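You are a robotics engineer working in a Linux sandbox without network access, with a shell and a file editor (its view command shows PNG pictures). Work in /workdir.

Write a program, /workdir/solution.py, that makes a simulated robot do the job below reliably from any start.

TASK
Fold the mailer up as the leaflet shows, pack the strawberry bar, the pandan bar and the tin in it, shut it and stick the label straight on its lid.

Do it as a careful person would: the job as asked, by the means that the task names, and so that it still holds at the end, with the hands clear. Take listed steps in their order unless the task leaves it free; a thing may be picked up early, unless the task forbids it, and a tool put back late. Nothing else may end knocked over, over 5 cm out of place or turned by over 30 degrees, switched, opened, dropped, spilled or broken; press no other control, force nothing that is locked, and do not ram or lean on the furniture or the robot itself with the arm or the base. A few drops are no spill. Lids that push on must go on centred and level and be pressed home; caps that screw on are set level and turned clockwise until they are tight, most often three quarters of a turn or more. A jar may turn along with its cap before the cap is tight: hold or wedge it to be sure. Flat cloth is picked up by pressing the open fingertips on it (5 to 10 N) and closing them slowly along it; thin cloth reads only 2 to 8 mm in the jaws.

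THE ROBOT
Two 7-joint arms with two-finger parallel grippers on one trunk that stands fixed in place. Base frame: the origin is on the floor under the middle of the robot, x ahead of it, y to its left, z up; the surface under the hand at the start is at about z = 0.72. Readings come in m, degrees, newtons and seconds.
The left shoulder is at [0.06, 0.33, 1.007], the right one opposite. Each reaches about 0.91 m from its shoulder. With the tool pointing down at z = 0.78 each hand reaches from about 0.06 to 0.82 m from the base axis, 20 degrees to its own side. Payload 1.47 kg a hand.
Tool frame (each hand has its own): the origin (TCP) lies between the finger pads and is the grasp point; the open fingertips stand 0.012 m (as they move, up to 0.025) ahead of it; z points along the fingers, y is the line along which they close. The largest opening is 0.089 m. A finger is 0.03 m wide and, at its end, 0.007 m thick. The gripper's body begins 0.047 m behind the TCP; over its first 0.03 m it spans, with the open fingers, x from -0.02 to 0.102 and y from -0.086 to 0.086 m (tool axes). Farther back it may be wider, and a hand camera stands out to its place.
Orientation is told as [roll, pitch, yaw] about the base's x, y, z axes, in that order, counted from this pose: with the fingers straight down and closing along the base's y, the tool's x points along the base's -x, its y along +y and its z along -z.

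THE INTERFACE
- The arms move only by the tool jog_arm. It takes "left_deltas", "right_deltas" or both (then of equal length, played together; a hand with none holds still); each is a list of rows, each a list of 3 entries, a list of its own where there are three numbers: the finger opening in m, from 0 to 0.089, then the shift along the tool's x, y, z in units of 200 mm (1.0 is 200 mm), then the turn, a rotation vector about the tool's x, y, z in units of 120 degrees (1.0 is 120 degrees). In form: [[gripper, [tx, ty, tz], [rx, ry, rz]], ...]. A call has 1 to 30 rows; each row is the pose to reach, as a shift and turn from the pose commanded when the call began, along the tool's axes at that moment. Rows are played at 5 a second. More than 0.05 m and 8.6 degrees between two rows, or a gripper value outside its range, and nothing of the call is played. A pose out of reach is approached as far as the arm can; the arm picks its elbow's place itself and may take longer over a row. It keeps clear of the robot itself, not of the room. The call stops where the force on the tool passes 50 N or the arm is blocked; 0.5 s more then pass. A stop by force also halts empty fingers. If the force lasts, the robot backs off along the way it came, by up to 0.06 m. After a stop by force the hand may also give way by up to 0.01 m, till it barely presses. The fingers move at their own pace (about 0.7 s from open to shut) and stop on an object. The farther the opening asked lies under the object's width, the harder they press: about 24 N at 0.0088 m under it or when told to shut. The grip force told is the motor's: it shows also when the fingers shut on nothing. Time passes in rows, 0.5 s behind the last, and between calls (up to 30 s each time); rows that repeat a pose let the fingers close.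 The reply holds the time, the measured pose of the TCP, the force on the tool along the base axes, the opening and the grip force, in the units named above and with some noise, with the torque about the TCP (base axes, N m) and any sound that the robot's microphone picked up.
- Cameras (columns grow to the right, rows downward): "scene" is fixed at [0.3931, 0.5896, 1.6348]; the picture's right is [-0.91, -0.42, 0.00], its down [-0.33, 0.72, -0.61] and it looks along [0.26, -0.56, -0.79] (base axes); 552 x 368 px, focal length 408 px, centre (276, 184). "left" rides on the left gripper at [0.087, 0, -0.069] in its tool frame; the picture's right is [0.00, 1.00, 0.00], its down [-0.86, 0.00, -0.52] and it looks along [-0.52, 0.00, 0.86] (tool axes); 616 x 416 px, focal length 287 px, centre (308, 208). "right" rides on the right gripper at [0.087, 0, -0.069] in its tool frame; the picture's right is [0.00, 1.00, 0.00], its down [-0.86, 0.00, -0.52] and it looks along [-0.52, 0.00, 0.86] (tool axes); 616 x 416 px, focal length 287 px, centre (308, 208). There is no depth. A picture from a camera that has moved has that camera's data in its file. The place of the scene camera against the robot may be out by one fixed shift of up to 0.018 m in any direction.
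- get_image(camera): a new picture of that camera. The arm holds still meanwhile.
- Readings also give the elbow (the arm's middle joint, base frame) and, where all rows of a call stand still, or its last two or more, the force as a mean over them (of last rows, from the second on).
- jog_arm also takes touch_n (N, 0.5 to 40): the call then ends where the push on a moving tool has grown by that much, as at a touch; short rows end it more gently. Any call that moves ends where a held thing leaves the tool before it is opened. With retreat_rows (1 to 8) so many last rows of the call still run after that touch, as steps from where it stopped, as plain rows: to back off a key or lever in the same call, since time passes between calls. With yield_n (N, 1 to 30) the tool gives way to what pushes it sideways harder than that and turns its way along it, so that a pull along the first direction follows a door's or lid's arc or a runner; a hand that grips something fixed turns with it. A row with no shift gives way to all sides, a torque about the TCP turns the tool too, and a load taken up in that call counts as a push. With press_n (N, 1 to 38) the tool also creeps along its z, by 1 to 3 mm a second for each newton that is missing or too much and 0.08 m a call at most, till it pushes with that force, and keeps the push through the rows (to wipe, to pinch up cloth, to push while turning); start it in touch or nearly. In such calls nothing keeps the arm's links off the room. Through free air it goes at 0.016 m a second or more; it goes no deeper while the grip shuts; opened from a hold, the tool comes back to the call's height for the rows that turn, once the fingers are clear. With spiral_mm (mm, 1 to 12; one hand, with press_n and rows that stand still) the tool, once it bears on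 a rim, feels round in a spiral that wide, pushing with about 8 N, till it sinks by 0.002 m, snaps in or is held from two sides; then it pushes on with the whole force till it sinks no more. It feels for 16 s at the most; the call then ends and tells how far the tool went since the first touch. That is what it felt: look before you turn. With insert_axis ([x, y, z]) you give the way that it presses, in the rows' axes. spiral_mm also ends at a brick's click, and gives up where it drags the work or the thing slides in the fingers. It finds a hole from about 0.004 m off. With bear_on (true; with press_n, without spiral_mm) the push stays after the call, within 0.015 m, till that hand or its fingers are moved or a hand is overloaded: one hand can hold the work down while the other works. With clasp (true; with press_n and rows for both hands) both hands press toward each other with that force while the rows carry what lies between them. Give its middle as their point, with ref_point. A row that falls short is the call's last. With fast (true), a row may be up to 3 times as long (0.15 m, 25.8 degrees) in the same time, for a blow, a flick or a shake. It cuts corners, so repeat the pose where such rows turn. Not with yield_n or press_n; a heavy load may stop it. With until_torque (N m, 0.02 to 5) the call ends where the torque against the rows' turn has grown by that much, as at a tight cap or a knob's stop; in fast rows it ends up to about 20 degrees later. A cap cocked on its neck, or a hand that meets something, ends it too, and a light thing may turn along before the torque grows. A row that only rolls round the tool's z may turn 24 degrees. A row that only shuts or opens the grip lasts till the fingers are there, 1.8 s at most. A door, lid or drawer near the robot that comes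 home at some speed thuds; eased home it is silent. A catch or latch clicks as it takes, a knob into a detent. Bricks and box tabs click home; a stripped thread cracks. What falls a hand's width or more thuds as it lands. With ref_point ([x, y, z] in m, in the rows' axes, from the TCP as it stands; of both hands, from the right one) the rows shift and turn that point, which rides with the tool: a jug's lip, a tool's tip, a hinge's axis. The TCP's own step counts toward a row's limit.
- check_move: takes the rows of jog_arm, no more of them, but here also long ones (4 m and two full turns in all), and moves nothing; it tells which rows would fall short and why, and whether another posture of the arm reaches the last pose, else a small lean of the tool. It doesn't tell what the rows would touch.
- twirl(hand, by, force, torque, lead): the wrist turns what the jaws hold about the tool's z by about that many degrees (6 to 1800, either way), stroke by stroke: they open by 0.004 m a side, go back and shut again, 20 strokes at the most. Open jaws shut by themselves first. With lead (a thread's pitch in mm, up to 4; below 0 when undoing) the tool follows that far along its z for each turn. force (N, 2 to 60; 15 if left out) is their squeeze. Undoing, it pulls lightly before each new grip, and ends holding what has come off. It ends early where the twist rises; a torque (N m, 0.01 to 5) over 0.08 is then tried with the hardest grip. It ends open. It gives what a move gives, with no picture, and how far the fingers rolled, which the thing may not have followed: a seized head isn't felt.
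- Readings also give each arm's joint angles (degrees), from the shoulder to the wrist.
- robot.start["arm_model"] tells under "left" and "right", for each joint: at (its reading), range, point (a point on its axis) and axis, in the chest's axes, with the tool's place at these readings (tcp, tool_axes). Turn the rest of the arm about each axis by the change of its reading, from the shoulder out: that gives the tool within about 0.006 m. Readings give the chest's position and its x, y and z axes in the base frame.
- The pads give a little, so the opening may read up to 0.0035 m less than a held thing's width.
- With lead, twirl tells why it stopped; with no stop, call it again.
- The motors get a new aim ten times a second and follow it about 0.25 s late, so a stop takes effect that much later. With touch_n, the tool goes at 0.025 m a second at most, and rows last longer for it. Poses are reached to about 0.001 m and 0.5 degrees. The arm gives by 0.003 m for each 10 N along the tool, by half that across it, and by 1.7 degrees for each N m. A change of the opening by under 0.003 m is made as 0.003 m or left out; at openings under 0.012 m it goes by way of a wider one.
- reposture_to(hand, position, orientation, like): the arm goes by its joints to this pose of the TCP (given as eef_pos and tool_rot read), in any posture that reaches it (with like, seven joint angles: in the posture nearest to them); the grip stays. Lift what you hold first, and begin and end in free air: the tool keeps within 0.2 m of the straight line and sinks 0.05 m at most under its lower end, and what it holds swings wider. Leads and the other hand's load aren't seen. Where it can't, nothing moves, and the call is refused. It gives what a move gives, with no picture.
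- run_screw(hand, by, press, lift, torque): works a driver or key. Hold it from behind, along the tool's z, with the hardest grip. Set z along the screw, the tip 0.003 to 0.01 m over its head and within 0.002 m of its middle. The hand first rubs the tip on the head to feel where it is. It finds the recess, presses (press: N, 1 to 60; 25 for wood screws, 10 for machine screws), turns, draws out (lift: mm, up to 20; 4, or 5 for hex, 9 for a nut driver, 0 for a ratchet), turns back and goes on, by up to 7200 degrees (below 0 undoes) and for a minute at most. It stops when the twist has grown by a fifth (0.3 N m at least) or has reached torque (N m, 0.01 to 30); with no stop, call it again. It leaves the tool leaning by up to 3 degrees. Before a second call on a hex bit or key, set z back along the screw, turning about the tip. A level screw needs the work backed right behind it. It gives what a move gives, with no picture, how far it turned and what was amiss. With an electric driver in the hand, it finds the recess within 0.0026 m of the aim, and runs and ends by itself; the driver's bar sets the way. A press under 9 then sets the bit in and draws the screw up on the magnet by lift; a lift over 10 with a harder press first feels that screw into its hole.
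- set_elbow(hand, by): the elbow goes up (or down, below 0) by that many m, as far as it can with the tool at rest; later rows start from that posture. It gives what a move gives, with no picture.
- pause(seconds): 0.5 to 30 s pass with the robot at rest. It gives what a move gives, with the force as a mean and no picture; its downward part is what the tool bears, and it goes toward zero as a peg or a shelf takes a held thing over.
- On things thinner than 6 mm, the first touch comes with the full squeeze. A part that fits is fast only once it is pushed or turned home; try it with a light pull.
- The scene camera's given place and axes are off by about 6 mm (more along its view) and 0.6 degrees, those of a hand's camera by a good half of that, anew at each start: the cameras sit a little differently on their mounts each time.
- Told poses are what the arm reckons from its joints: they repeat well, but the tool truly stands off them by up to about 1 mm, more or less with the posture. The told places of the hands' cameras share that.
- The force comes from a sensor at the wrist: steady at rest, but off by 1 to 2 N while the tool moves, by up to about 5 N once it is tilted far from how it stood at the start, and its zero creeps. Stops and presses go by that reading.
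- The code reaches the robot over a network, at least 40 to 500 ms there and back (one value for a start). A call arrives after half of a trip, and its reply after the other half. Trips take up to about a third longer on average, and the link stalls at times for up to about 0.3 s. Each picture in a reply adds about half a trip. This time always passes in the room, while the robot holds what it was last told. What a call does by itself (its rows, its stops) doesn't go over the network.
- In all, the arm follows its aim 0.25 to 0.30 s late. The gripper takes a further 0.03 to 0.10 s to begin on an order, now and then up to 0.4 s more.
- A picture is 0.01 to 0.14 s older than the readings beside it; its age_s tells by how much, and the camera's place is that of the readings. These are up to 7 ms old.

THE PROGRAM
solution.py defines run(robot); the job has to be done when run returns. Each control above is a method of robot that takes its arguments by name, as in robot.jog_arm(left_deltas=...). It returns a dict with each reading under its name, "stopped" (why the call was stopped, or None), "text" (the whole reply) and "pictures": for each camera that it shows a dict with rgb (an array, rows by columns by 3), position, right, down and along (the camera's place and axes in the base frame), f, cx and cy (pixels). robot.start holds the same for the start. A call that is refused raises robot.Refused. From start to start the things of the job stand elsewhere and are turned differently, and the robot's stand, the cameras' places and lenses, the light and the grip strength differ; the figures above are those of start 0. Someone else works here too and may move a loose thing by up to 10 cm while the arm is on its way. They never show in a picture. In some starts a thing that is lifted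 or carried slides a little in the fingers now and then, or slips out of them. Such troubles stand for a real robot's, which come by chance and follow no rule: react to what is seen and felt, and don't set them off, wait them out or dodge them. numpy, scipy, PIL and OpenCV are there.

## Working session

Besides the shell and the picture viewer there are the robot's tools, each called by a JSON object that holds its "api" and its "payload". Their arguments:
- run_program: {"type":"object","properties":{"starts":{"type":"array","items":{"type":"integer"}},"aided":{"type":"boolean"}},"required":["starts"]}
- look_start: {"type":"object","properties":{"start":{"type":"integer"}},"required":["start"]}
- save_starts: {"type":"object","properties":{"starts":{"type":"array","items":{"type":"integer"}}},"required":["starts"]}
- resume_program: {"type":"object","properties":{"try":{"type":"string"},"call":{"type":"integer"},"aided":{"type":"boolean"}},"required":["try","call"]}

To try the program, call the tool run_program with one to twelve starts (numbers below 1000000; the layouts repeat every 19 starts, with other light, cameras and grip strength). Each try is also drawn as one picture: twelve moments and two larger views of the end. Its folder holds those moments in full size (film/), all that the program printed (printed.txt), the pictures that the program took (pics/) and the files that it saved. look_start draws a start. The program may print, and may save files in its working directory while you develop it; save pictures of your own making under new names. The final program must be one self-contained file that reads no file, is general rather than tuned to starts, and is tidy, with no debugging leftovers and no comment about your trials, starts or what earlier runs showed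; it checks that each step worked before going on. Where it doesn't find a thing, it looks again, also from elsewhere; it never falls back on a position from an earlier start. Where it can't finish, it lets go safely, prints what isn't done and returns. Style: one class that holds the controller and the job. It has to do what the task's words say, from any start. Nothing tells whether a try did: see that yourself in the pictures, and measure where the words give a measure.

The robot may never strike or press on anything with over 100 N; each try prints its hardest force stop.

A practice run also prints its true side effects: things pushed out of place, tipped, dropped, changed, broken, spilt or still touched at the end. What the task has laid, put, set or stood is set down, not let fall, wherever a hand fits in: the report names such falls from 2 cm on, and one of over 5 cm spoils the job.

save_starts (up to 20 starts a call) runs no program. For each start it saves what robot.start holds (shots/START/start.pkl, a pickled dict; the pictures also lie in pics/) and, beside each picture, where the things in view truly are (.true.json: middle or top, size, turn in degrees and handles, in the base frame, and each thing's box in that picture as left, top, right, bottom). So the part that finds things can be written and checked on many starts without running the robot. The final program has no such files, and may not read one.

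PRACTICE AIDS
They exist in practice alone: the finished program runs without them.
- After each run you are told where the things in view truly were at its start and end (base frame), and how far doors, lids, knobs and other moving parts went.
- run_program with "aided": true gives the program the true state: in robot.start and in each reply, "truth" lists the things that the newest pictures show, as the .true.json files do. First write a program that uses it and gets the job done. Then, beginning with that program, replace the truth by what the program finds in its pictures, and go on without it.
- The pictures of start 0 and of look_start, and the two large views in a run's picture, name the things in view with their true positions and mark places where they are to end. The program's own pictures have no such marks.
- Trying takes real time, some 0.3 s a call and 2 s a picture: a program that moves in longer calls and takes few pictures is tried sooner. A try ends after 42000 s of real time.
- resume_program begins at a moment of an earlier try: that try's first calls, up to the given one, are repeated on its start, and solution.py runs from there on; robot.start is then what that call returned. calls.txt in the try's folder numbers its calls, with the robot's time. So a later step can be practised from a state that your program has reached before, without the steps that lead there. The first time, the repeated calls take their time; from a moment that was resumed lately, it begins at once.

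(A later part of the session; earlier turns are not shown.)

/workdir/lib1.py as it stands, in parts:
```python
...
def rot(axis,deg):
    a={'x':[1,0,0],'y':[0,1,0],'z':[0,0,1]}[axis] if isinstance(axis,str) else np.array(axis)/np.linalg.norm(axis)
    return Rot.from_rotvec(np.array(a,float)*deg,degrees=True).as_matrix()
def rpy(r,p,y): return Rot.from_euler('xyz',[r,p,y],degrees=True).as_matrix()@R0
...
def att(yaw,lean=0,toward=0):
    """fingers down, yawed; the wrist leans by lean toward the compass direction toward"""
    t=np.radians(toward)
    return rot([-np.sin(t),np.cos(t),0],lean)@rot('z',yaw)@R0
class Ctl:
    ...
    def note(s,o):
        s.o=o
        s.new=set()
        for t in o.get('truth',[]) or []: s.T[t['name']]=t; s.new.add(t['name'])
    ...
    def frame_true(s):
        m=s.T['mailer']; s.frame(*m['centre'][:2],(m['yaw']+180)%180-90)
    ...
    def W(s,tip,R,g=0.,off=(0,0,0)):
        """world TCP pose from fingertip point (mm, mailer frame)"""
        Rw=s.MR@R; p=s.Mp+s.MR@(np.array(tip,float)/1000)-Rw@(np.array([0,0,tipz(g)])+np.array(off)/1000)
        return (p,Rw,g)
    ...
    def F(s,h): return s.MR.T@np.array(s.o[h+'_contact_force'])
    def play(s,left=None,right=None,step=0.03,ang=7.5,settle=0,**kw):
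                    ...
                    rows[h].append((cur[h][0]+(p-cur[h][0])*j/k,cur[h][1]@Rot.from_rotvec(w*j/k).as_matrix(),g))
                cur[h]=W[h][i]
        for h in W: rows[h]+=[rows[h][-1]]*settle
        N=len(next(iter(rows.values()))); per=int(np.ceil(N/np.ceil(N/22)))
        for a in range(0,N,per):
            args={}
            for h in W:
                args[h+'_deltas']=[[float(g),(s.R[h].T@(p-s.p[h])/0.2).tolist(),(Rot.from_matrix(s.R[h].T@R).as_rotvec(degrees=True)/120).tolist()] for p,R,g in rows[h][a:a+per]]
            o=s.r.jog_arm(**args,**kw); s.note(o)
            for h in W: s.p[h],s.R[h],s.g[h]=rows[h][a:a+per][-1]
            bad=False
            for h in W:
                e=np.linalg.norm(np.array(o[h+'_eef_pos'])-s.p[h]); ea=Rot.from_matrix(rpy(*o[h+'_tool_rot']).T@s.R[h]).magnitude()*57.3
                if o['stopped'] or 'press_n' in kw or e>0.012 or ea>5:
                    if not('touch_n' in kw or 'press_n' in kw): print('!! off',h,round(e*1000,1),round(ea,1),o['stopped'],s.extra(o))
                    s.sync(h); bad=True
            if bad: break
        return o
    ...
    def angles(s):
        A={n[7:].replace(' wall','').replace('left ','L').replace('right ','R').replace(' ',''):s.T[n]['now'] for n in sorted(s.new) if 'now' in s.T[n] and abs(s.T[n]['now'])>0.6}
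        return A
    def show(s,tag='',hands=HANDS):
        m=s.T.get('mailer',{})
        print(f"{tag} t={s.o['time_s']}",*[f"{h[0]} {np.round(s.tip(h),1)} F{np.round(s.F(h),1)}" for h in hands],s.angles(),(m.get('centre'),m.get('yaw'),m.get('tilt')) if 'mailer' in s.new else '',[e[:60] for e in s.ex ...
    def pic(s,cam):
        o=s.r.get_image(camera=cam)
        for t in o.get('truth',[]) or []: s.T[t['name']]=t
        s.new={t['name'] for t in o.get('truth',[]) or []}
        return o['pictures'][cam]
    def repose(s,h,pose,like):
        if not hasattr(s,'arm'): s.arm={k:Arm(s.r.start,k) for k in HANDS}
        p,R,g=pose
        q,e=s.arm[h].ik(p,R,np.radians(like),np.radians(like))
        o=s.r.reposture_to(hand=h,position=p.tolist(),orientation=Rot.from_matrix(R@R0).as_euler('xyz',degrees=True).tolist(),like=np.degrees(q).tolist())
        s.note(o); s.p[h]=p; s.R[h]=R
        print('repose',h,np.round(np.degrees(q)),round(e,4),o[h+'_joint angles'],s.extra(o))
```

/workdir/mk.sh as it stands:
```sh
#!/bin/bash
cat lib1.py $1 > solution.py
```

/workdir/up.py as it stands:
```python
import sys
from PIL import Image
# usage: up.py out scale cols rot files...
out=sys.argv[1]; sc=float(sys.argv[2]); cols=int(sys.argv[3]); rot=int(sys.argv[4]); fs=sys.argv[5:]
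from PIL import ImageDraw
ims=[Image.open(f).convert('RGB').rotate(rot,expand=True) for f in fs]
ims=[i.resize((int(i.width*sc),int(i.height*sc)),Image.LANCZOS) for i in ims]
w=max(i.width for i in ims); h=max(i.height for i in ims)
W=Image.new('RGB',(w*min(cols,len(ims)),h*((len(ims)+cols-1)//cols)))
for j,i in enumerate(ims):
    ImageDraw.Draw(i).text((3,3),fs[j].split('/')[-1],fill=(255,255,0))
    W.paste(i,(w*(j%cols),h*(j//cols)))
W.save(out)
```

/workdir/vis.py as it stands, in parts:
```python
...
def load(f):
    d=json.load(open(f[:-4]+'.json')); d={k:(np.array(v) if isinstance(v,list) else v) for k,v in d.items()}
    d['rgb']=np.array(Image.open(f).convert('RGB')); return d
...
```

View /workdir/start0/pics/000_scene.png

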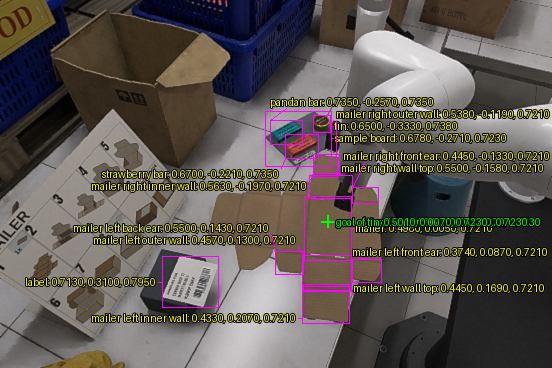

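```bash
cd /workdir && ls v | head -80; cat runs/016_start8/calls.txt | cut -c1-200; cat runs/016_start8/printed.txt | cut -c1-400; python3 - <<'E'
import json
d=json.load(open('shots/8/pics/000_scene.true.json'))
for t in d['things']:
    print({k:v for k,v in t.items() if k!='box'})
E
```

```text
a.png
b.png
c.png
left0.png
m0.png
m18.png
m9.png
right0.png
scene0.png
1 6.4 s reposture_to
2 10.4 s jog_arm
3 12.8 s jog_arm
4 12.9 s get_image
5 13.0 s get_image
6 14.4 s jog_arm
7 15.9 s jog_arm
8 17.6 s jog_arm
9 19.8 s jog_arm
10 21.6 s jog_arm
11 23.4 s jog_arm
12 24.8 s jog_arm
13 27.4 s jog_arm
14 29.0 s jog_arm
15 31.5 s jog_arm
16 33.1 s jog_arm
17 35.5 s jog_arm
18 37.1 s jog_arm
19 57.6 s pause
20 57.7 s get_image
21 57.8 s get_image
repose left [ 15. -30.  24. 149.  11.  57. 127.] 0.0 [13.3, -30.7, 25.7, 148.9, 12.1, 56.7, 125.9] []
above t=10.4 l [-95.2  38.5  17.9] F[-0.1  0.1  0.2] r [  4.7 -54.3  24.5] F[ 0.2 -0.3 -0.4] {} ([0.415, 0.062, 0.721], -90.0, 0) 
hold t=12.8 l [-94.5  39.2   3.6] F[0.  0.2 0.2] r [  4.6 -53.6   9.9] F[-5.3 -4.1 22.4] {} ([0.415, 0.062, 0.721], -90.0, 0) 
push t=14.4 l [-88.4  38.9   3.1] F[-6.8  0.9  4. ] r [  5.  -53.6  10. ] F[-3.7 -3.4 22.2] {} ([0.415, 0.062, 0.721], -90.0, 0) 
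roll t=15.9 l [-86.6  38.6   7.2] F[-4.1 -0.2 -1. ] r [  5.5 -53.6   9.8] F[-2.7 -2.9 21.6] {'front': 5.3} ([0.416, 0.062, 0.721], -91.0, 0) 
yaw t=17.6 l [-87.2  28.4   7.2] F[-4.3  2.3 -0.6] r [  5.6 -53.6   9.8] F[-2.5 -2.5 21.3] {'front': 5.2} ([0.416, 0.062, 0.721], -91.0, 0) 
lift45 t=19.8 l [-68.7  29.   51.5] F[-4.5  1.3 -0.5] r [  5.9 -53.3   9.8] F[-1.9 -2.3 21. ] {'front': 41.6} ([0.417, 0.062, 0.721], -91.0, 0) 
lift75 t=21.6 l [-36.5  28.1  71.6] F[-5.2  0.1  2.2] r [  6.  -53.2   9.8] F[-1.6 -1.9 20.8] {'front': 71.7, 'Rfrontear': -0.7} ([0.417, 0.062, 0.721], -91.0, 0) 
rest t=23.4 l [-71.3  28.2  57.3] F[-0.1  0.5  0. ] r [  6.  -53.2   9.8] F[-1.6 -1.8 20.6] {'front': 33.7, 'Rfrontear': -0.8} ([0.417, 0.062, 0.721], -91.0, 0) 
rest t=24.8 l [-66.2  50.3  43.5] F[0.2 0.8 0.2] r [  6.  -53.2   9.8] F[-1.5 -1.7 20.8] {'front': 27.3, 'Rfrontear': -0.8} ([0.417, 0.062, 0.721], -91.0, 0) 
q90 t=27.4 l [-14.   50.   62.8] F[-0.2  0.6  0. ] r [  6.  -53.2   9.8] F[-1.6 -2.  20.8] {'front': 27.2, 'Rfrontear': -0.8} ([0.417, 0.062, 0.721], -91.0, 0) 
  rest t=29.0 l [-46.8  50.4  52. ] F[-0.1  0.7  0. ] r [  6.  -53.2   9.8] F[-1.5 -1.9 20.7] {'front': 27.2, 'Rfrontear': -0.8} ([0.417, 0.062, 0.721], -91.0, 0) 
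q105 t=31.5 l [ 1.8 49.9 60.5] F[-0.3  0.6 -0.1] r [  6.  -53.2   9.8] F[-1.5 -1.8 20.8] {'front': 27.2, 'Rfrontear': -0.8} ([0.417, 0.062, 0.721], -91.0, 0) 
  rest t=33.1 l [-33.8  49.8  59.5] F[ 0.   0.6 -0.1] r [  6.2 -52.8   9.8] F[-1.6 -1.9 21. ] {'front': 27.2, 'Rfrontear': -0.8} ([0.417, 0.062, 0.721], -91.0, 0) 
q120 t=35.5 l [15.6 49.9 54.9] F[-0.1  0.6  0. ] r [  6.2 -52.8   9.8] F[-1.5 -1.7 20.6] {'front': 27.2, 'Rfrontear': -0.8} ([0.417, 0.062, 0.721], -91.0, 0) 
  rest t=37.1 l [-19.5  50.6  62.2] F[ 0.   0.7 -0.2] r [  6.2 -52.8   9.8] F[-1.5 -1.3 20.7] {'front': 27.2, 'Rfrontear': -0.8} ([0.417, 0.062, 0.721], -91.0, 0) 
 t=57.6 l [-19.3  50.3  62.2] F[-0.1  0.7 -0.2] r [  6.1 -52.8   9.9] F[-1.4 -1.7 20.7] {'front': 27.2, 'Rfrontear': -0.8} ([0.417, 0.063, 0.721], -91.0, 0) 
{'name': 'mailer', 'centre': [0.415, 0.062, 0.721], 'size': [0.186, 0.113, 0.003], 'yaw': -90.0, 'tilt': 0, 'foot_top_z': [0.72, 0.723]}
{'name': 'strawberry bar', 'centre': [0.591, -0.286, 0.735], 'size': [0.099, 0.042, 0.018], 'yaw': 170.0, 'tilt': 0, 'foot_top_z': [0.726, 0.744]}
{'name': 'mailer inside', 'top': [0.419, 0.062, 0.723], 'size': [0.142, 0.086], 'yaw': -90.0}
{'name': 'pandan bar', 'centre': [0.58, -0.359, 0.735], 'size': [0.099, 0.042, 0.018], 'yaw': 173.0, 'tilt': 0, 'foot_top_z': [0.726, 0.744]}
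{'name': 'tin', 'centre': [0.479, -0.305, 0.738], 'size': [0.052, 0.052, 0.025], 'yaw': 172.0, 'tilt': 0, 'foot_top_z': [0.726, 0.751]}
{'name': 'label', 'centre': [0.549, 0.342, 0.795], 'size': [0.1, 0.092, 0.0], 'yaw': -88.0, 'tilt': 0, 'foot_top_z': [0.794, 0.796]}
{'name': 'mailer left back ear', 'centre': [0.508, 0.177, 0.721], 'handles': [[0.504, 0.196, 0.721]], 'moves': 'turns', 'axis': [1.0, -0.01, 0.0], 'pivot': [0.51, 0.151, 0.721], 'now': 0.0, 'shut_open': [90.0, 0.0]}
{'name': 'mailer left lid wing', 'centre': [0.601, 0.171, 0.721], 'handles': [[0.612, 0.201, 0.721]], 'moves': 'turns', 'axis': [1.0, -0.01, 0.0], 'pivot': [0.6, 0.143, 0.721], 'now': 0.0, 'shut_open': [90.0, 0.0]}
{'name': 'mailer back wall', 'centre': [0.509, 0.061, 0.721], 'moves': 'turns', 'axis': [-0.01, -1.0, 0.0], 'pivot': [0.471, 0.062, 0.721], 'now': -0.0, 'shut_open': [90.0, 0.0]}
{'name': 'mailer left outer wall', 'centre': [0.415, 0.193, 0.721], 'moves': 'turns', 'axis': [1.0, -0.01, 0.0], 'pivot': [0.415, 0.155, 0.721], 'now': -0.0, 'shut_open': [90.0, 0.0]}
{'name': 'mailer left wall top', 'centre': [0.416, 0.234, 0.721], 'moves': 'turns', 'axis': [1.0, -0.01, 0.0], 'pivot': [0.416, 0.23, 0.721], 'now': 0.0, 'shut_open': [90.0, 0.0]}
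{'name': 'mailer lid', 'centre': [0.601, 0.061, 0.721], 'moves': 'turns', 'axis': [-0.01, -1.0, 0.0], 'pivot': [0.546, 0.061, 0.721], 'now': -0.0, 'shut_open': [90.0, 0.0]}
{'name': 'label feeder', 'centre': [0.586, 0.343, 0.757], 'size': [0.12, 0.118, 0.075], 'yaw': -88.0, 'tilt': 0, 'foot_top_z': [0.72, 0.795]}
{'name': 'mailer left inner wall', 'centre': [0.416, 0.274, 0.721], 'handles': [[0.416, 0.303, 0.721]], 'moves': 'turns', 'axis': [1.0, -0.01, 0.0], 'pivot': [0.416, 0.237, 0.721], 'now': 0.0, 'shut_open': [90.0, 0.0]}
{'name': 'mailer left front ear', 'centre': [0.323, 0.178, 0.721], 'handles': [[0.327, 0.197, 0.721]], 'moves': 'turns', 'axis': [1.0, -0.01, 0.0], 'pivot': [0.32, 0.152, 0.721], 'now': -0.0, 'shut_open': [90.0, 0.0]}
{'name': 'mailer tuck flap', 'centre': [0.69, 0.06, 0.721], 'handles': [[0.716, 0.06, 0.721]], 'moves': 'turns', 'axis': [-0.01, -1.0, 0.0], 'pivot': [0.656, 0.061, 0.721], 'now': -0.0, 'shut_open': [90.0, 0.0]}
```

```bash
cd /workdir && cat > e2.py <<'E'
def run(robot):
    c=Ctl(robot); c.frame_true()
    Rr=att(-90,30,-90); G=0.089
    def Rl(yaw,pitch,roll): return rot('z',yaw)@rot('y',-pitch)@rot('x',-roll)@att(270)
    A=(-14,-44.5,0); B=(14,-44.5,0); yA=20; yB=yA+28
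    c.repose('left',c.W([-140,40,200],Rl(6,4,0),G,A),[0,0,0,110,0,70,90])
    c.play(right=[c.W([5,-55,25],Rr,0.089)],left=[c.W([-137,yA,15],Rl(6,4,0),G,A)])
    c.play(right=[c.W([3,-55,0],Rr,0.089)],left=[c.W([-137,yA,0.5],Rl(6,4,0),G,A)],step=0.004,settle=2)
    c.pic('left'); c.pic('right')
    c.play(left=[c.W([-127,yA,0.5],Rl(6,4,0),G,A)],step=0.003)
    roll=14; zA=1.5+28*np.sin(np.radians(roll))
    c.play(left=[c.W([-126.5,yA,zA],Rl(6,4,roll),G,A)],step=0.005,ang=4)
    c.play(left=[c.W([-126.5,yA,zA],Rl(0,4,roll),G,A),c.W([-130.5,yA,zA],Rl(-8,4,roll),G,A)],step=0.005,ang=3)
    def P(a,r,dz=6,l=roll): return c.W([-56.4-r*np.cos(np.radians(a)),yB,r*np.sin(np.radians(a))-dz],Rl(-8,4,l),G,B)
    c.play(left=[P(a,r) for a,r in ((12,71),(20,71),(30,72),(45,73))],step=0.008)
    def S(t): print(t,c.o['time_s'],c.angles(),np.round(c.F('left'),1))
    S('45')
    for a in (40,35,30,25,20): c.play(left=[P(a,66,4)],step=0.008,settle=1); S(f'  back{a}')
    c.play(left=[P(a,66,4) for a in (30,40,50,60,70)],step=0.008,settle=1); S('70')
    for a in (60,50,40,30): c.play(left=[P(a,64,4)],step=0.008,settle=1); S(f'  back{a}')
    c.play(left=[P(a,64,4) for a in (40,50,60,70,80,90)],step=0.008,settle=1); S('90')
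    for a in (80,70,60,50,40): c.play(left=[P(a,64,4)],step=0.008,settle=1); S(f'  back{a}')
    c.play(left=[P(a,64,4) for a in (50,60,70,80,90,100,110)],step=0.008,settle=1); S('110')
    c.note(robot.pause(seconds=10)); S('held')
    for a in (100,90,80,70,60,50): c.play(left=[P(a,64,4)],step=0.008,settle=1); S(f'  back{a}')
    c.note(robot.pause(seconds=20)); c.show()
    c.pic('left'); c.pic('scene')
E
./mk.sh e2.py
```

```text
(no output)
```

{"api": "run_program", "payload": {"starts": [8], "aided": true}}

```text
start 8: the program ran to its end; ended at 83 s after 36 calls; force stops 0; side effects: mailer is still touched; picture: runs/017_start8/film.png
truly, at the start (base frame, m): mailer middle [0.415, 0.062, 0.721], turned -90.0 degrees; strawberry bar middle [0.591, -0.286, 0.735], turned 170.0 degrees; mailer inside top [0.419, 0.062, 0.723], turned -90.0 degrees; pandan bar middle [0.58, -0.359, 0.735], turned 173.0 degrees; tin middle [0.479, -0.305, 0.738], turned 172.0 degrees; label middle [0.549, 0.342, 0.795], turned -88.0 degrees; mailer left back ear middle [0.508, 0.177, 0.721], turned to 0.0 degrees (shut 90.0, open 0.0); mailer left lid wing middle [0.601, 0.171, 0.721], turned to 0.0 degrees (shut 90.0, open 0.0); mailer back wall middle [0.509, 0.061, 0.721], turned to -0.0 degrees (shut 90.0, open 0.0); mailer left outer wall middle [0.415, 0.193, 0.721], turned to -0.0 degrees (shut 90.0, open 0.0); mailer left wall top middle [0.416, 0.234, 0.721], turned to 0.0 degrees (shut 90.0, open 0.0); mailer lid middle [0.601, 0.061, 0.721], turned to -0.0 degrees (shut 90.0, open 0.0); label feeder middle [0.586, 0.343, 0.757], turned -88.0 degrees; mailer left inner wall middle [0.416, 0.274, 0.721], turned to 0.0 degrees (shut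 90.0, open 0.0); mailer left front ear middle [0.323, 0.178, 0.721], turned to -0.0 degrees (shut 90.0, open 0.0); mailer tuck flap middle [0.69, 0.06, 0.721], turned to -0.0 degrees (shut 90.0, open 0.0)
truly, at the end (base frame, m): mailer middle [0.43, 0.058, 0.721], turned -97.0 degrees; strawberry bar middle [0.591, -0.286, 0.735], turned 170.0 degrees; mailer inside top [0.434, 0.057, 0.723], turned -97.0 degrees; pandan bar middle [0.58, -0.359, 0.735], turned 173.0 degrees; label middle [0.549, 0.342, 0.795], turned -88.0 degrees; mailer front wall middle [0.343, 0.069, 0.743], turned to 34.8 degrees (shut 90.0, open 0.0); mailer right outer wall middle [0.413, -0.072, 0.722], turned to 0.0 degrees (shut 90.0, open 0.0); mailer left front ear middle [0.359, 0.183, 0.742], turned to 0.0 degrees (shut 90.0, open 0.0); mailer right front ear middle [0.329, -0.045, 0.742], turned to -1.3 degrees (shut 90.0, open 0.0); mailer back wall middle [0.523, 0.046, 0.721], turned to -0.0 degrees (shut 90.0, open 0.0); mailer right back ear middle [0.507, -0.068, 0.722], turned to 0.0 degrees (shut 90.0, open 0.0); mailer right wall top middle [0.407, -0.113, 0.722], turned to -0.0 degrees (shut 90.0, open 0.0); mailer left outer wall middle [0.447, 0.188, 0.721], turned to -0.0 degrees (shut 90.0, open 0.0); mailer right inner wall middle [0.402, -0.152, 0.722], turned to -0.0 degrees (shut 90.0, open 0.0); mailer left wall top middle [0.452, 0.228, 0.722], turned to 0.0 degrees (shut 90.0, open 0.0); mailer right lid wing middle [0.6, -0.075, 0.722], turned to 0.0 degrees (shut 90.0, open 0.0)
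truly, parts that move: mailer left back ear turns from 90 (shut) to 0 (open) degrees: 0 at the start, 0 to 0 on the way, 0 at the end; mailer left lid wing turns from 90 (shut) to 0 (open) degrees: 0 at the start, 0 to 0 on the way, 0 at the end; mailer back wall turns from 90 (shut) to 0 (open) degrees: -0 at the start, -0 to -0 on the way, -0 at the end; mailer left outer wall turns from 90 (shut) to 0 (open) degrees: -0 at the start, -0 to -0 on the way, -0 at the end; mailer left wall top turns from 90 (shut) to 0 (open) degrees: 0 at the start, 0 to 0 on the way, 0 at the end; mailer lid turns from 90 (shut) to 0 (open) degrees: -0 at the start, -0 to -0 on the way, -0 at the end; mailer left inner wall turns from 90 (shut) to 0 (open) degrees: 0 at the start, 0 to 0 on the way, 0 at the end; mailer left front ear turns from 90 (shut) to 0 (open) degrees: -0 at the start, -0 to -0 on the way, 0 at the end
repose left [ 15. -30.  24. 149.  11.  57. 127.] 0.0 [13.3, -30.7, 25.7, 148.9, 12.1, 56.7, 125.9] []
45 19.0 {'front': 41.1} [-5.1  0.5  0. ]
  back40 20.1 {'front': 35.2} [-7.8  2.1  2.6]
  back35 21.1 {'front': 31.2} [-6.3  2.1  1.9]
  back30 22.1 {'front': 26.2} [-5.1  2.6  1.3]
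  back25 23.1 {'front': 22.1} [-5.   2.9  0.7]
  back20 24.1 {'front': 18.2} [-3.3  2.5  0.7]
70 26.9 {'front': 62.5} [-4.9  0.4  2.7]
  back60 28.2 {'front': 54.5} [-3.   1.6  1.2]
  back50 29.4 {'front': 46.4} [-1.5  1.  -0.5]
  back40 30.6 {'front': 37.5} [-1.2 -0.3  0. ]
  back30 31.8 {'front': 28.9} [-0.1  0.4  0. ]
90 35.0 {'front': 72.1, 'Rfrontear': -4.9} [-4.4  2.  -1. ]
  back80 36.2 {'front': 65.4, 'Rfrontear': -1.3} [-1.8  0.9 -0.7]
  back70 37.4 {'front': 55.8, 'Rfrontear': -1.3} [-2.3  0.5  0.9]
  back60 38.6 {'front': 46.3, 'Rfrontear': -1.3} [-0.6  0.2 -0.5]
  back50 39.9 {'front': 34.8, 'Rfrontear': -1.3} [ 0.   0.5 -0.2]
  back40 41.1 {'front': 34.8, 'Rfrontear': -1.3} [-0.1  0.5 -0.1]
110 44.7 {'front': 34.8, 'Rfrontear': -1.3} [-0.1  0.6  0. ]
held 55.3 {'front': 34.8, 'Rfrontear': -1.3} [0.  0.6 0. ]
  back100 56.5 {'front': 34.8, 'Rfrontear': -1.3} [ 0.   0.6 -0.3]
  back90 57.7 {'front': 34.8, 'Rfrontear': -1.3} [ 0.   0.7 -0.4]
  back80 58.9 {'front': 34.8, 'Rfrontear': -1.3} [ 0.   0.3 -0.1]
  back70 60.1 {'front': 34.8, 'Rfrontear': -1.3} [ 0.   0.6 -0.2]
  back60 61.3 {'front': 34.8, 'Rfrontear': -1.3} [0.  0.4 0. ]
  back50 62.5 {'front': 34.8, 'Rfrontear': -1.3} [ 0.   0.3 -0.3]
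 t=83.1 l [-55.6  28.7  51.2] F[-0.1  0.5 -0.2] r [  6.9 -53.6   9. ] F[ 0.6  0.2 15.6] {'front': 34.8, 'Rfrontear': -1.3} ([0.43, 0.058, 0.721], -97.0, 0)
```

```bash
cd /workdir && cat > e3.py <<'E'
def run(robot):
    c=Ctl(robot); c.frame_true()
    Rr=att(180,25,0); G=0.089
    def Rl(yaw,pitch,roll): return rot('z',yaw)@rot('y',-pitch)@rot('x',-roll)@att(270)
    A=(-14,-44.5,0); B=(14,-44.5,0); yA=-10; yB=yA+28
    c.repose('left',c.W([-140,140,200],Rl(6,4,0),G,A),[0,0,0,110,0,70,90])
    c.repose('right',c.W([90,-100,150],Rr,G),[30,0,-30,110,0,70,0])
    c.play(right=[c.W([90,0,25],Rr,G)],left=[c.W([-137,yA,15],Rl(6,4,0),G,A)])
    c.play(right=[c.W([90,0,-1],Rr,G)],left=[c.W([-137,yA,0.5],Rl(6,4,0),G,A)],step=0.004,settle=2); c.show('hold')
    c.pic('left'); c.pic('right')
    c.play(left=[c.W([-127,yA,0.5],Rl(6,4,0),G,A)],step=0.003)
    roll=14; zA=1.5+28*np.sin(np.radians(roll))
    c.play(left=[c.W([-126.5,yA,zA],Rl(6,4,roll),G,A)],step=0.005,ang=4)
    c.play(left=[c.W([-126.5,yA,zA],Rl(0,4,roll),G,A),c.W([-130.5,yA,zA],Rl(-8,4,roll),G,A)],step=0.005,ang=3)
    def P(a,r,dz=6,l=roll,yw=-8,pt=4): return c.W([-56.4-r*np.cos(np.radians(a)),yB,r*np.sin(np.radians(a))-dz],Rl(yw,pt,l),G,B)
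    c.play(left=[P(a,r) for a,r in ((12,71),(20,71),(30,72),(45,73))],step=0.008)
    def S(t): print(t,c.o['time_s'],c.angles(),np.round(c.F('left'),1),c.T['mailer']['centre'],c.T['mailer']['yaw'],c.T['mailer']['tilt'])
    S('45')
    c.play(left=[P(45,76,14,7,-4,12),P(45,78,16,0,0,20)],step=0.008); S('45b')
    def Q(a,r=60,t=0): 
        a=np.radians(a); return c.W([-56.4-r*np.cos(a)-1.5*np.sin(a),yB,1.5+r*np.sin(a)-1.5*np.cos(a)],Rl(0,20,0),G,B)
    c.play(left=[P(a,77,16,0,0,20) for a in (55,65,72)],step=0.008); S('72')
    lo=70
    for hi in (90,120,150,176):
        c.play(left=[Q(a) for a in np.linspace(lo,hi,int((hi-lo)/10)+1)],step=0.012,settle=1); S(f'{hi}')
        lo=int(hi*0.55-12)
        c.play(left=[Q(a) for a in np.linspace(hi,(hi+lo)/2,4)],step=0.012,settle=1); S('   half')
        c.play(left=[Q(a) if a>=70 else P(a,77,16,0,0,20) for a in np.linspace((hi+lo)/2,lo,4)],step=0.012,settle=1); S('   rest')
        c.play(left=[Q(a) if a>=70 else P(a,77,16,0,0,20) for a in np.linspace(lo,max(lo,70),4)],step=0.012); lo=max(lo,70)
    c.note(robot.pause(seconds=20)); c.show()
    c.pic('right'); c.pic('scene')
E
./mk.sh e3.py
```

```text
(no output)
```

{"api": "run_program", "payload": {"starts": [8], "aided": true}}

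```text
start 8: the program ran to its end; ended at 78 s after 31 calls; force stops 1, the hardest at 79 N; side effects: mailer back is still touched; picture: runs/018_start8/film.png
truly, at the start (base frame, m): mailer middle [0.415, 0.062, 0.721], turned -90.0 degrees; strawberry bar middle [0.591, -0.286, 0.735], turned 170.0 degrees; mailer inside top [0.419, 0.062, 0.723], turned -90.0 degrees; pandan bar middle [0.58, -0.359, 0.735], turned 173.0 degrees; tin middle [0.479, -0.305, 0.738], turned 172.0 degrees; label middle [0.549, 0.342, 0.795], turned -88.0 degrees; mailer left back ear middle [0.508, 0.177, 0.721], turned to 0.0 degrees (shut 90.0, open 0.0); mailer left lid wing middle [0.601, 0.171, 0.721], turned to 0.0 degrees (shut 90.0, open 0.0); mailer back wall middle [0.509, 0.061, 0.721], turned to -0.0 degrees (shut 90.0, open 0.0); mailer left outer wall middle [0.415, 0.193, 0.721], turned to -0.0 degrees (shut 90.0, open 0.0); mailer left wall top middle [0.416, 0.234, 0.721], turned to 0.0 degrees (shut 90.0, open 0.0); mailer lid middle [0.601, 0.061, 0.721], turned to -0.0 degrees (shut 90.0, open 0.0); label feeder middle [0.586, 0.343, 0.757], turned -88.0 degrees; mailer left inner wall middle [0.416, 0.274, 0.721], turned to 0.0 degrees (shut 90.0, open 0.0); mailer left front ear middle [0.323, 0.178, 0.721], turned to -0.0 degrees (shut 90.0, open 0.0); mailer tuck flap middle [0.69, 0.06, 0.721], turned to -0.0 degrees (shut 90.0, open 0.0)
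truly, at the end (base frame, m): mailer middle [0.46, 0.059, 0.726], turned -91.0 degrees; strawberry bar middle [0.591, -0.286, 0.735], turned 170.0 degrees; mailer inside top [0.464, 0.058, 0.727], turned -91.0 degrees; pandan bar middle [0.58, -0.359, 0.735], turned 173.0 degrees; tin middle [0.479, -0.305, 0.738], turned 172.0 degrees; label middle [0.549, 0.342, 0.795], turned -88.0 degrees; mailer back wall middle [0.554, 0.057, 0.721], turned to 4.6 degrees (shut 90.0, open 0.0); mailer front wall middle [0.367, 0.06, 0.734], turned to 0.6 degrees (shut 90.0, open 0.0); mailer left back ear middle [0.554, 0.172, 0.722], turned to 0.2 degrees (shut 90.0, open 0.0); mailer right back ear middle [0.551, -0.058, 0.722], turned to 0.0 degrees (shut 90.0, open 0.0); mailer lid middle [0.647, 0.056, 0.721], turned to -0.0 degrees (shut 90.0, open 0.0); mailer left outer wall middle [0.462, 0.19, 0.727], turned to 0.9 degrees (shut 90.0, open 0.0); mailer left front ear middle [0.37, 0.175, 0.734], turned to -0.0 degrees (shut 90.0, open 0.0); mailer right front ear middle [0.366, -0.055, 0.734], turned to 0.0 degrees (shut 90.0, open 0.0); mailer right outer wall middle [0.459, -0.072, 0.727], turned to 1.0 degrees (shut 90.0, open 0.0); mailer left lid wing middle [0.647, 0.166, 0.722], turned to 0.1 degrees (shut 90.0, open 0.0)
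truly, parts that move: mailer left back ear turns from 90 (shut) to 0 (open) degrees: 0 at the start, 0 to 0.2 on the way, 0.2 at the end; mailer left lid wing turns from 90 (shut) to 0 (open) degrees: 0 at the start, 0 to 0.1 on the way, 0.1 at the end; mailer back wall turns from 90 (shut) to 0 (open) degrees: -0 at the start, -0 to 23 on the way, 4.6 at the end; mailer left outer wall turns from 90 (shut) to 0 (open) degrees: -0 at the start, -0 to 2 on the way, 0.9 at the end; mailer left wall top turns from 90 (shut) to 0 (open) degrees: 0 at the start, 0 to 0 on the way, -0 at the end; mailer lid turns from 90 (shut) to 0 (open) degrees: -0 at the start, -0 to 0.2 on the way, -0 at the end; mailer left inner wall turns from 90 (shut) to 0 (open) degrees: 0 at the start, 0 to 0 on the way, 0 at the end; mailer left front ear turns from 90 (shut) to 0 (open) degrees: -0 at the start, -0 to -0 on the way, -0 at the end
.  60. 112.] 0.0 [8.0, -42.4, 15.5, 157.7, 9.8, 60.3, 111.4] []
repose right [ 38.  37. -14.  80.  19.  88.  20.] 0.0 [37.6, 36.8, -13.9, 79.5, 18.7, 88.2, 20.3] []
hold t=14.9 l [-94.7   7.9   3.7] F[0.  0.5 0.9] r [90.9  0.7  8.9] F[-6.7 -5.5 18.5] {} ([0.416, 0.063, 0.722], -90.0, 0) 
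45 21.8 {'back': 11.4, 'front': 10.5} [-13.6   2.2   2.3] [0.424, 0.065, 0.733] -91.0 12
45b 23.2 {'back': 10.3, 'front': 8.3} [-7.3  3.1  0.6] [0.424, 0.064, 0.732] -91.0 10
!! off left 6.9 5.1 None []
72 25.1 {'back': 13.7, 'front': 13.1, 'Louter': 1.6, 'Router': 1.6} [-11.6   1.4   2.3] [0.45, 0.062, 0.735] -91.0 14
90 26.5 {'back': 23.0, 'front': 11.4, 'Louter': 2.0, 'Router': 1.9} [-6.   0.4  1.3] [0.466, 0.062, 0.744] -91.0 23
   half 30.2 {'back': 4.1, 'Louter': 0.9, 'Router': 0.9} [0.1 0.4 0. ] [0.461, 0.062, 0.725] -91.0 4
   rest 31.8 {'back': 4.1, 'Louter': 0.9, 'Router': 0.9} [0.1 0.5 0. ] [0.461, 0.062, 0.725] -91.0 4
120 35.8 {'back': 4.1, 'Louter': 0.9, 'Router': 0.9} [ 0.1  0.7 -0.1] [0.461, 0.062, 0.725] -91.0 4
   half 37.4 {'back': 4.1, 'Louter': 0.9, 'Router': 0.9} [0.1 0.7 0. ] [0.461, 0.062, 0.725] -91.0 4
   rest 39.5 {'back': 4.1, 'Louter': 0.9, 'Router': 0.9} [ 0.2  0.6 -0.1] [0.461, 0.062, 0.725] -91.0 4
150 43.5 {'back': 4.1, 'Louter': 0.9, 'Router': 0.9} [-3.5  1.3  4.7] [0.461, 0.062, 0.725] -91.0 4
   half 45.7 {'back': 4.1, 'Louter': 0.9, 'Router': 0.9} [0.1 0.6 0.1] [0.461, 0.062, 0.725] -91.0 4
   rest 47.9 {'back': 4.1, 'Louter': 0.9, 'Router': 0.9} [0.  0.6 0.1] [0.461, 0.062, 0.725] -91.0 4
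!! off left 17.4 5.9 None []
176 52.4 {'back': 4.5, 'Louter': 0.9, 'Router': 0.9} [-23.    2.7  25.8] [0.461, 0.062, 0.726] -91.0 4
!! off left 41.8 5.1 stopped in row 3 (left hand): the force on the tool passed its limit at 79 N (the readings are from after the stop) (hand on the other arm); the commanded pose is now the measured one ['stops so far: 1, the hardest at 79 N', 'stopped in row 3 (left hand): the force on the tool passed its limit at 79 N (the readings are from after the stop) (hand on the other arm); the commanded pose is now the measured one']
   half 53.4 {'back': 4.5, 'Louter': 1.1, 'Router': 1.0} [0.5 1.4 0. ] [0.46, 0.058, 0.726] -91.0 5
   rest 56.2 {'back': 4.6, 'Louter': 0.9, 'Router': 1.0} [0.3 0.8 0. ] [0.46, 0.059, 0.726] -91.0 5
 t=78.2 l [-22.3  -0.9  82.9] F[0.  0.7 0.1] r [95.1  0.4  8.7] F[-2.2 -1.   6.3] {'back': 4.6, 'Louter': 0.9, 'Router': 1.0} ([0.46, 0.059, 0.726], -91.0, 5) ['stops so far: 1, the hardest at 79 N']
```

```bash
cd /workdir && cat > e4.py <<'E'
def run(robot):
    c=Ctl(robot); c.frame_true()
    def S(t): print(t,c.o['time_s'],c.angles(),np.round(c.F('left'),1),c.o['left_grip_width'],c.o['left_finger_force'],c.T['mailer']['centre'],c.T['mailer']['yaw'],c.T['mailer']['tilt'])
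    def P(tau,g,z): return c.W([-46+3.5,0,3+2.5+z],rot('y',tau)@att(270),g,(0,g*500+3.5,-2.5))
    c.repose('left',P(-1,0.089,150),[0,0,0,110,0,70,90])
    c.play(left=[P(-1,0.089,10)]); c.pic('left')
    c.play(left=[P(0,0.089,-5)],step=0.004,settle=1); S('press')
    c.play(left=[P(0,0.081,-5)],settle=2); S('close')
    for tau,g in ((5,.081),(12,.081),(20,.081),(30,.078),(40,.078),(48,.075)):
        c.play(left=[P(tau,g,-5)],ang=3); S(f'tau{tau}')
    c.pic('left'); c.pic('scene')
    for tau,g in ((35,.079),(22,.083),(20,.089)):
        c.play(left=[P(tau,g,-5)],ang=4); S(f'tau{tau}')
    c.play(left=[P(20,0.089,40)]); S('up')
E
./mk.sh e4.py
```

```text
(no output)
```

{"api": "run_program", "payload": {"starts": [8], "aided": true}}

```text
start 8: the program ran to its end; ended at 25 s after 17 calls; force stops 0; side effects: none; picture: runs/019_start8/film.png
truly, at the start (base frame, m): mailer middle [0.415, 0.062, 0.721], turned -90.0 degrees; strawberry bar middle [0.591, -0.286, 0.735], turned 170.0 degrees; mailer inside top [0.419, 0.062, 0.723], turned -90.0 degrees; pandan bar middle [0.58, -0.359, 0.735], turned 173.0 degrees; tin middle [0.479, -0.305, 0.738], turned 172.0 degrees; label middle [0.549, 0.342, 0.795], turned -88.0 degrees; mailer left back ear middle [0.508, 0.177, 0.721], turned to 0.0 degrees (shut 90.0, open 0.0); mailer left lid wing middle [0.601, 0.171, 0.721], turned to 0.0 degrees (shut 90.0, open 0.0); mailer back wall middle [0.509, 0.061, 0.721], turned to -0.0 degrees (shut 90.0, open 0.0); mailer left outer wall middle [0.415, 0.193, 0.721], turned to -0.0 degrees (shut 90.0, open 0.0); mailer left wall top middle [0.416, 0.234, 0.721], turned to 0.0 degrees (shut 90.0, open 0.0); mailer lid middle [0.601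, 0.061, 0.721], turned to -0.0 degrees (shut 90.0, open 0.0); label feeder middle [0.586, 0.343, 0.757], turned -88.0 degrees; mailer left inner wall middle [0.416, 0.274, 0.721], turned to 0.0 degrees (shut 90.0, open 0.0); mailer left front ear middle [0.323, 0.178, 0.721], turned to -0.0 degrees (shut 90.0, open 0.0); mailer tuck flap middle [0.69, 0.06, 0.721], turned to -0.0 degrees (shut 90.0, open 0.0)
truly, at the end (base frame, m): mailer middle [0.417, 0.062, 0.722], turned -90.0 degrees; strawberry bar middle [0.591, -0.286, 0.735], turned 170.0 degrees; mailer inside top [0.421, 0.062, 0.723], turned -90.0 degrees; pandan bar middle [0.58, -0.359, 0.735], turned 173.0 degrees; tin middle [0.479, -0.305, 0.738], turned 172.0 degrees; label middle [0.549, 0.342, 0.795], turned -88.0 degrees; mailer front wall middle [0.323, 0.062, 0.722], turned to 0.0 degrees (shut 90.0, open 0.0); mailer right front ear middle [0.324, -0.053, 0.722], turned to 0.0 degrees (shut 90.0, open 0.0); mailer left front ear middle [0.325, 0.178, 0.722], turned to 0.0 degrees (shut 90.0, open 0.0); mailer right outer wall middle [0.416, -0.069, 0.721], turned to -0.0 degrees (shut 90.0, open 0.0); mailer left outer wall middle [0.418, 0.193, 0.722], turned to 0.0 degrees (shut 90.0, open 0.0); mailer back wall middle [0.511, 0.061, 0.722], turned to 0.0 degrees (shut 90.0, open 0.0); mailer right wall top middle [0.416, -0.11, 0.721], turned to 0.0 degrees (shut 90.0, open 0.0); mailer left wall top middle [0.418, 0.234, 0.722], turned to 0.0 degrees (shut 90.0, open 0.0); mailer right back ear middle [0.509, -0.054, 0.722], turned to 0.0 degrees (shut 90.0, open 0.0); mailer left back ear middle [0.51, 0.176, 0.722], turned to 0.0 degrees (shut 90.0, open 0.0)
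truly, parts that move: mailer left back ear turns from 90 (shut) to 0 (open) degrees: 0 at the start, 0 to 0 on the way, 0 at the end; mailer left lid wing turns from 90 (shut) to 0 (open) degrees: 0 at the start, 0 to 0 on the way, 0 at the end; mailer back wall turns from 90 (shut) to 0 (open) degrees: -0 at the start, -0 to -0 on the way, 0 at the end; mailer left outer wall turns from 90 (shut) to 0 (open) degrees: -0 at the start, -0 to -0 on the way, 0 at the end; mailer left wall top turns from 90 (shut) to 0 (open) degrees: 0 at the start, 0 to 0 on the way, 0 at the end; mailer lid turns from 90 (shut) to 0 (open) degrees: -0 at the start, -0 to -0 on the way, -0 at the end; mailer left inner wall turns from 90 (shut) to 0 (open) degrees: 0 at the start, 0 to 0 on the way, 0 at the end; mailer left front ear turns from 90 (shut) to 0 (open) degrees: -0 at the start, -0 to -0 on the way, 0 at the end
repose left [ 19. -13.  27. 144.   7.  47. 130.] 0.0 [18.2, -13.0, 27.4, 144.1, 7.2, 46.9, 130.1] []
press 9.9 {} [1.  0.8 5.5] 0.0895 1.0 [0.415, 0.062, 0.721] -90.0 0
close 11.1 {} [-2.5  0.4  7.2] 0.0832 5.4 [0.419, 0.061, 0.721] -90.0 0
!! off left 4.1 0.8 stopped in row 2 (left hand): the held thing left the tool; the commanded pose is now the measured one ['stopped in row 2 (left hand): the held thing left the tool; the commanded pose is now the measured one']
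tau5 12.6 {} [-0.7  0.   1.7] 0.0812 0.2 [0.419, 0.061, 0.721] -90.0 0
tau12 13.8 {} [1.9 0.1 5.3] 0.0821 3.0 [0.419, 0.061, 0.721] -90.0 0
tau20 15.1 {} [ 1.7 -1.   3.9] 0.0821 1.8 [0.418, 0.062, 0.721] -90.0 0
tau30 16.5 {} [ 0.8 -1.7  2.6] 0.0788 0.2 [0.417, 0.062, 0.721] -90.0 0
tau40 17.9 {} [ 0.8 -1.9  2.7] 0.0783 0.3 [0.417, 0.062, 0.721] -90.0 0
tau48 19.1 {} [ 1.1 -2.6  2.7] 0.0752 0.0 [0.416, 0.062, 0.721] -90.0 0
tau35 20.7 {} [ 1.  -0.9  2.7] 0.0801 0.8 [0.417, 0.062, 0.721] -90.0 0
tau22 22.2 {} [ 1.  -0.5  3.2] 0.0836 1.4 [0.417, 0.062, 0.721] -90.0 0
tau20 23.6 {} [ 1.1 -0.2  3.2] 0.0895 0.9 [0.417, 0.062, 0.721] -90.0 0
up 24.6 {} [ 0.  -0.8  0.2] 0.0889 0.0 [0.417, 0.062, 0.722] -90.0 0
```

```bash
cd /workdir && python3 - <<'E'
s=open('lib1.py').read()
s=s.replace("""            o=s.r.jog_arm(**args,**kw); s.note(o)
""","""            o=s.r.jog_arm(**args,**kw); s.note(o); s.n=getattr(s,'n',0)+1
""")
s=s.replace("""    def pic(s,cam):""","""    def S(s,tag,h='left'):
        m=s.T['mailer']; d=s.MR.T@(np.array(s.o[h+'_eef_pos'])-s.p[h])*1000
        dr=s.MR.T@Rot.from_matrix(rpy(*s.o[h+'_tool_rot'])@s.R[h].T).as_rotvec(degrees=True)
        c=s.MR.T@(np.array(m['centre'])-s.Mp)*1000
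        f=lambda v,n=1:' '.join(f'{x:.{n}f}' for x in v)
        print(f"{tag}: F {f(s.F(h))} d {f(d)} r {f(dr)} g {s.o[h+'_grip_width']*1000:.1f}/{s.o[h+'_finger_force']}",str(s.angles()).replace("'",''),f(c,0),m['yaw'],m['tilt'] or '',(s.o['stopped'] or '')[:70])
    def pic(s,cam):""")
open('lib1.py','w').write(s)
E
cat > e4.py <<'E'
def run(robot):
    c=Ctl(robot); c.frame_true(); S=c.S
    def P(tau,g,z,x=-46): return c.W([x+3.5,0,3+2.5+z],rot('y',tau)@att(270),g,(0,g*500+3.5,-2.5))
    c.repose('left',P(-1,0.089,150),[0,0,0,110,0,70,90])
    c.play(left=[P(-1,0.089,10)]); c.pic('left'); S('above')
    for z in (-2,-6,-10):
        c.play(left=[P(0,0.089,z)],step=0.004,settle=1); S(f'press{z}')
    c.play(left=[P(0,0.079,-10)],settle=2); S('close')
    for tau,g in ((3,.079),(6,.079),(12,.079),(20,.079),(30,.076),(40,.076),(48,.073)):
        c.play(left=[P(tau,g,-10)],ang=3); S(f'tau{tau}')
    c.pic('left'); c.pic('scene')
    for tau,g in ((35,.079),(22,.083),(20,.089)):
        c.play(left=[P(tau,g,-10)],ang=4); S(f'tau{tau}')
    c.play(left=[P(20,0.089,40)]); S('up')
E
./mk.sh e4.py
```

```text
(no output)
```

{"api": "run_program", "payload": {"starts": [8], "aided": true}}

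```text
start 8: the program ran to its end; ended at 27 s after 20 calls; force stops 0; side effects: none; picture: runs/020_start8/film.png
truly, at the start (base frame, m): mailer middle [0.415, 0.062, 0.721], turned -90.0 degrees; strawberry bar middle [0.591, -0.286, 0.735], turned 170.0 degrees; mailer inside top [0.419, 0.062, 0.723], turned -90.0 degrees; pandan bar middle [0.58, -0.359, 0.735], turned 173.0 degrees; tin middle [0.479, -0.305, 0.738], turned 172.0 degrees; label middle [0.549, 0.342, 0.795], turned -88.0 degrees; mailer left back ear middle [0.508, 0.177, 0.721], turned to 0.0 degrees (shut 90.0, open 0.0); mailer left lid wing middle [0.601, 0.171, 0.721], turned to 0.0 degrees (shut 90.0, open 0.0); mailer back wall middle [0.509, 0.061, 0.721], turned to -0.0 degrees (shut 90.0, open 0.0); mailer left outer wall middle [0.415, 0.193, 0.721], turned to -0.0 degrees (shut 90.0, open 0.0); mailer left wall top middle [0.416, 0.234, 0.721], turned to 0.0 degrees (shut 90.0, open 0.0); mailer lid middle [0.601, 0.061, 0.721], turned to -0.0 degrees (shut 90.0, open 0.0); label feeder middle [0.586, 0.343, 0.757], turned -88.0 degrees; mailer left inner wall middle [0.416, 0.274, 0.721], turned to 0.0 degrees (shut 90.0, open 0.0); mailer left front ear middle [0.323, 0.178, 0.721], turned to -0.0 degrees (shut 90.0, open 0.0); mailer tuck flap middle [0.69, 0.06, 0.721], turned to -0.0 degrees (shut 90.0, open 0.0)
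truly, at the end (base frame, m): mailer middle [0.418, 0.062, 0.722], turned -90.0 degrees; strawberry bar middle [0.591, -0.286, 0.735], turned 170.0 degrees; mailer inside top [0.422, 0.062, 0.723], turned -90.0 degrees; pandan bar middle [0.58, -0.359, 0.735], turned 173.0 degrees; tin middle [0.479, -0.305, 0.738], turned 172.0 degrees; label middle [0.549, 0.342, 0.795], turned -88.0 degrees; mailer front wall middle [0.324, 0.062, 0.722], turned to 0.0 degrees (shut 90.0, open 0.0); mailer right front ear middle [0.325, -0.053, 0.722], turned to 0.0 degrees (shut 90.0, open 0.0); mailer left front ear middle [0.326, 0.177, 0.722], turned to 0.0 degrees (shut 90.0, open 0.0); mailer right outer wall middle [0.417, -0.069, 0.722], turned to -0.0 degrees (shut 90.0, open 0.0); mailer left outer wall middle [0.419, 0.193, 0.722], turned to 0.0 degrees (shut 90.0, open 0.0); mailer back wall middle [0.512, 0.061, 0.722], turned to -0.0 degrees (shut 90.0, open 0.0); mailer right wall top middle [0.417, -0.11, 0.722], turned to 0.0 degrees (shut 90.0, open 0.0); mailer left wall top middle [0.419, 0.233, 0.722], turned to 0.0 degrees (shut 90.0, open 0.0); mailer right back ear middle [0.51, -0.054, 0.722], turned to 0.0 degrees (shut 90.0, open 0.0); mailer left back ear middle [0.511, 0.176, 0.722], turned to 0.0 degrees (shut 90.0, open 0.0)
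truly, parts that move: mailer left back ear turns from 90 (shut) to 0 (open) degrees: 0 at the start, 0 to 0 on the way, 0 at the end; mailer left lid wing turns from 90 (shut) to 0 (open) degrees: 0 at the start, 0 to 0 on the way, 0 at the end; mailer back wall turns from 90 (shut) to 0 (open) degrees: -0 at the start, -0 to -0 on the way, -0 at the end; mailer left outer wall turns from 90 (shut) to 0 (open) degrees: -0 at the start, -0 to -0 on the way, 0 at the end; mailer left wall top turns from 90 (shut) to 0 (open) degrees: 0 at the start, 0 to 0 on the way, 0 at the end; mailer lid turns from 90 (shut) to 0 (open) degrees: -0 at the start, -0 to -0 on the way, -0 at the end; mailer left inner wall turns from 90 (shut) to 0 (open) degrees: 0 at the start, 0 to 0 on the way, 0 at the end; mailer left front ear turns from 90 (shut) to 0 (open) degrees: -0 at the start, -0 to -0 on the way, 0 at the end
repose left [ 19. -13.  27. 144.   7.  47. 130.] 0.0 [18.2, -13.0, 27.4, 144.1, 7.2, 46.9, 130.1] []
above: F -0.1 0.0 0.6 d -0.4 -0.4 -0.2 r -0.0 -0.0 -0.1 g 88.9/0.0 {} 0 0 1 -90.0  
press-2: F 0.0 0.8 3.5 d 0.7 -0.2 1.2 r -0.0 -0.3 0.0 g 89.1/0.6 {} 0 0 1 -90.0  
press-6: F 1.9 1.3 7.3 d 2.6 -0.4 3.9 r -0.1 -0.7 0.1 g 89.5/1.6 {} 0 0 1 -90.0  
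press-10: F -2.8 5.6 20.6 d 2.9 -0.4 7.7 r 0.0 -0.6 0.1 g 90.0/2.0 {} 0 0 1 -90.0  
close: F -6.2 2.2 16.2 d -0.5 -1.4 6.1 r -0.0 -0.6 0.0 g 84.0/13.3 {} 4 -1 1 -90.0  
tau3: F -4.2 1.5 12.7 d 0.4 -1.4 5.0 r -0.0 -1.2 -0.1 g 83.6/12.3 {front: 2.0} 6 -1 1 -90.0  
tau6: F -3.2 1.6 11.7 d 0.7 -1.3 4.6 r -0.2 -1.1 -0.1 g 83.6/11.2 {front: 4.9} 6 -1 1 -90.0  
!! off left 4.0 1.1 stopped in row 2 (left hand): the held thing left the tool; the commanded pose is now the measured one ['stopped in row 2 (left hand): the held thing left the tool; the commanded pose is now the measured one']
tau12: F -0.7 -0.2 1.8 d 0.0 0.0 0.0 r 0.0 0.0 0.0 g 79.6/0.2 {} 5 0 2 -90.0  stopped in row 2 (left hand): the held thing left the tool; the comman
tau20: F 1.3 -0.3 2.8 d 2.0 -0.1 1.3 r -0.2 -0.2 -0.1 g 80.3/1.2 {} 5 0 2 -90.0  
tau30: F -0.8 -1.5 2.6 d 0.4 0.2 0.6 r -0.2 -0.2 -0.3 g 77.2/0.0 {} 3 0 1 -90.0  
tau40: F -0.2 -2.0 2.7 d 0.4 0.1 0.6 r -0.2 -0.1 -0.1 g 77.2/0.0 {} 3 0 1 -90.0  
tau48: F -1.3 -1.6 4.2 d 0.2 -0.0 0.8 r 0.0 0.2 -0.1 g 73.7/0.1 {} 3 0 1 -90.0  
tau35: F 1.2 -0.7 3.0 d 0.8 0.6 0.7 r -0.2 0.0 0.0 g 79.6/0.6 {} 3 0 1 -90.0  
tau22: F 1.0 -0.7 2.8 d 0.7 -0.4 1.2 r -0.2 -0.2 0.1 g 84.0/1.7 {} 3 -1 2 -90.0  
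tau20: F 0.7 -1.0 4.5 d 1.4 -0.0 2.0 r -0.3 -0.3 0.1 g 88.9/0.1 {} 3 0 1 -90.0  
up: F 0.1 -0.7 0.1 d 0.5 0.3 -0.4 r -0.2 0.1 0.1 g 88.9/0.2 {} 3 0 2 -90.0
```

```bash
cd /workdir && ls runs/020_start8/pics runs/020_start8/film && python3 up.py v/a.png 1.3 2 180 runs/020_start8/pics/*left.png
```

```text
runs/020_start8/film:
00_0s.png
01_6s.png
02_6s.png
03_12s.png
04_12s.png
05_18s.png
06_18s.png
07_22s.png
08_22s.png
09_27s.png
10_27s.png
11_27s.png

runs/020_start8/pics:
000_left.json
000_left.png
000_right.json
000_right.png
000_scene.json
000_scene.png
004_left.json
004_left.png
018_left.json
018_left.png
019_scene.json
019_scene.png
```

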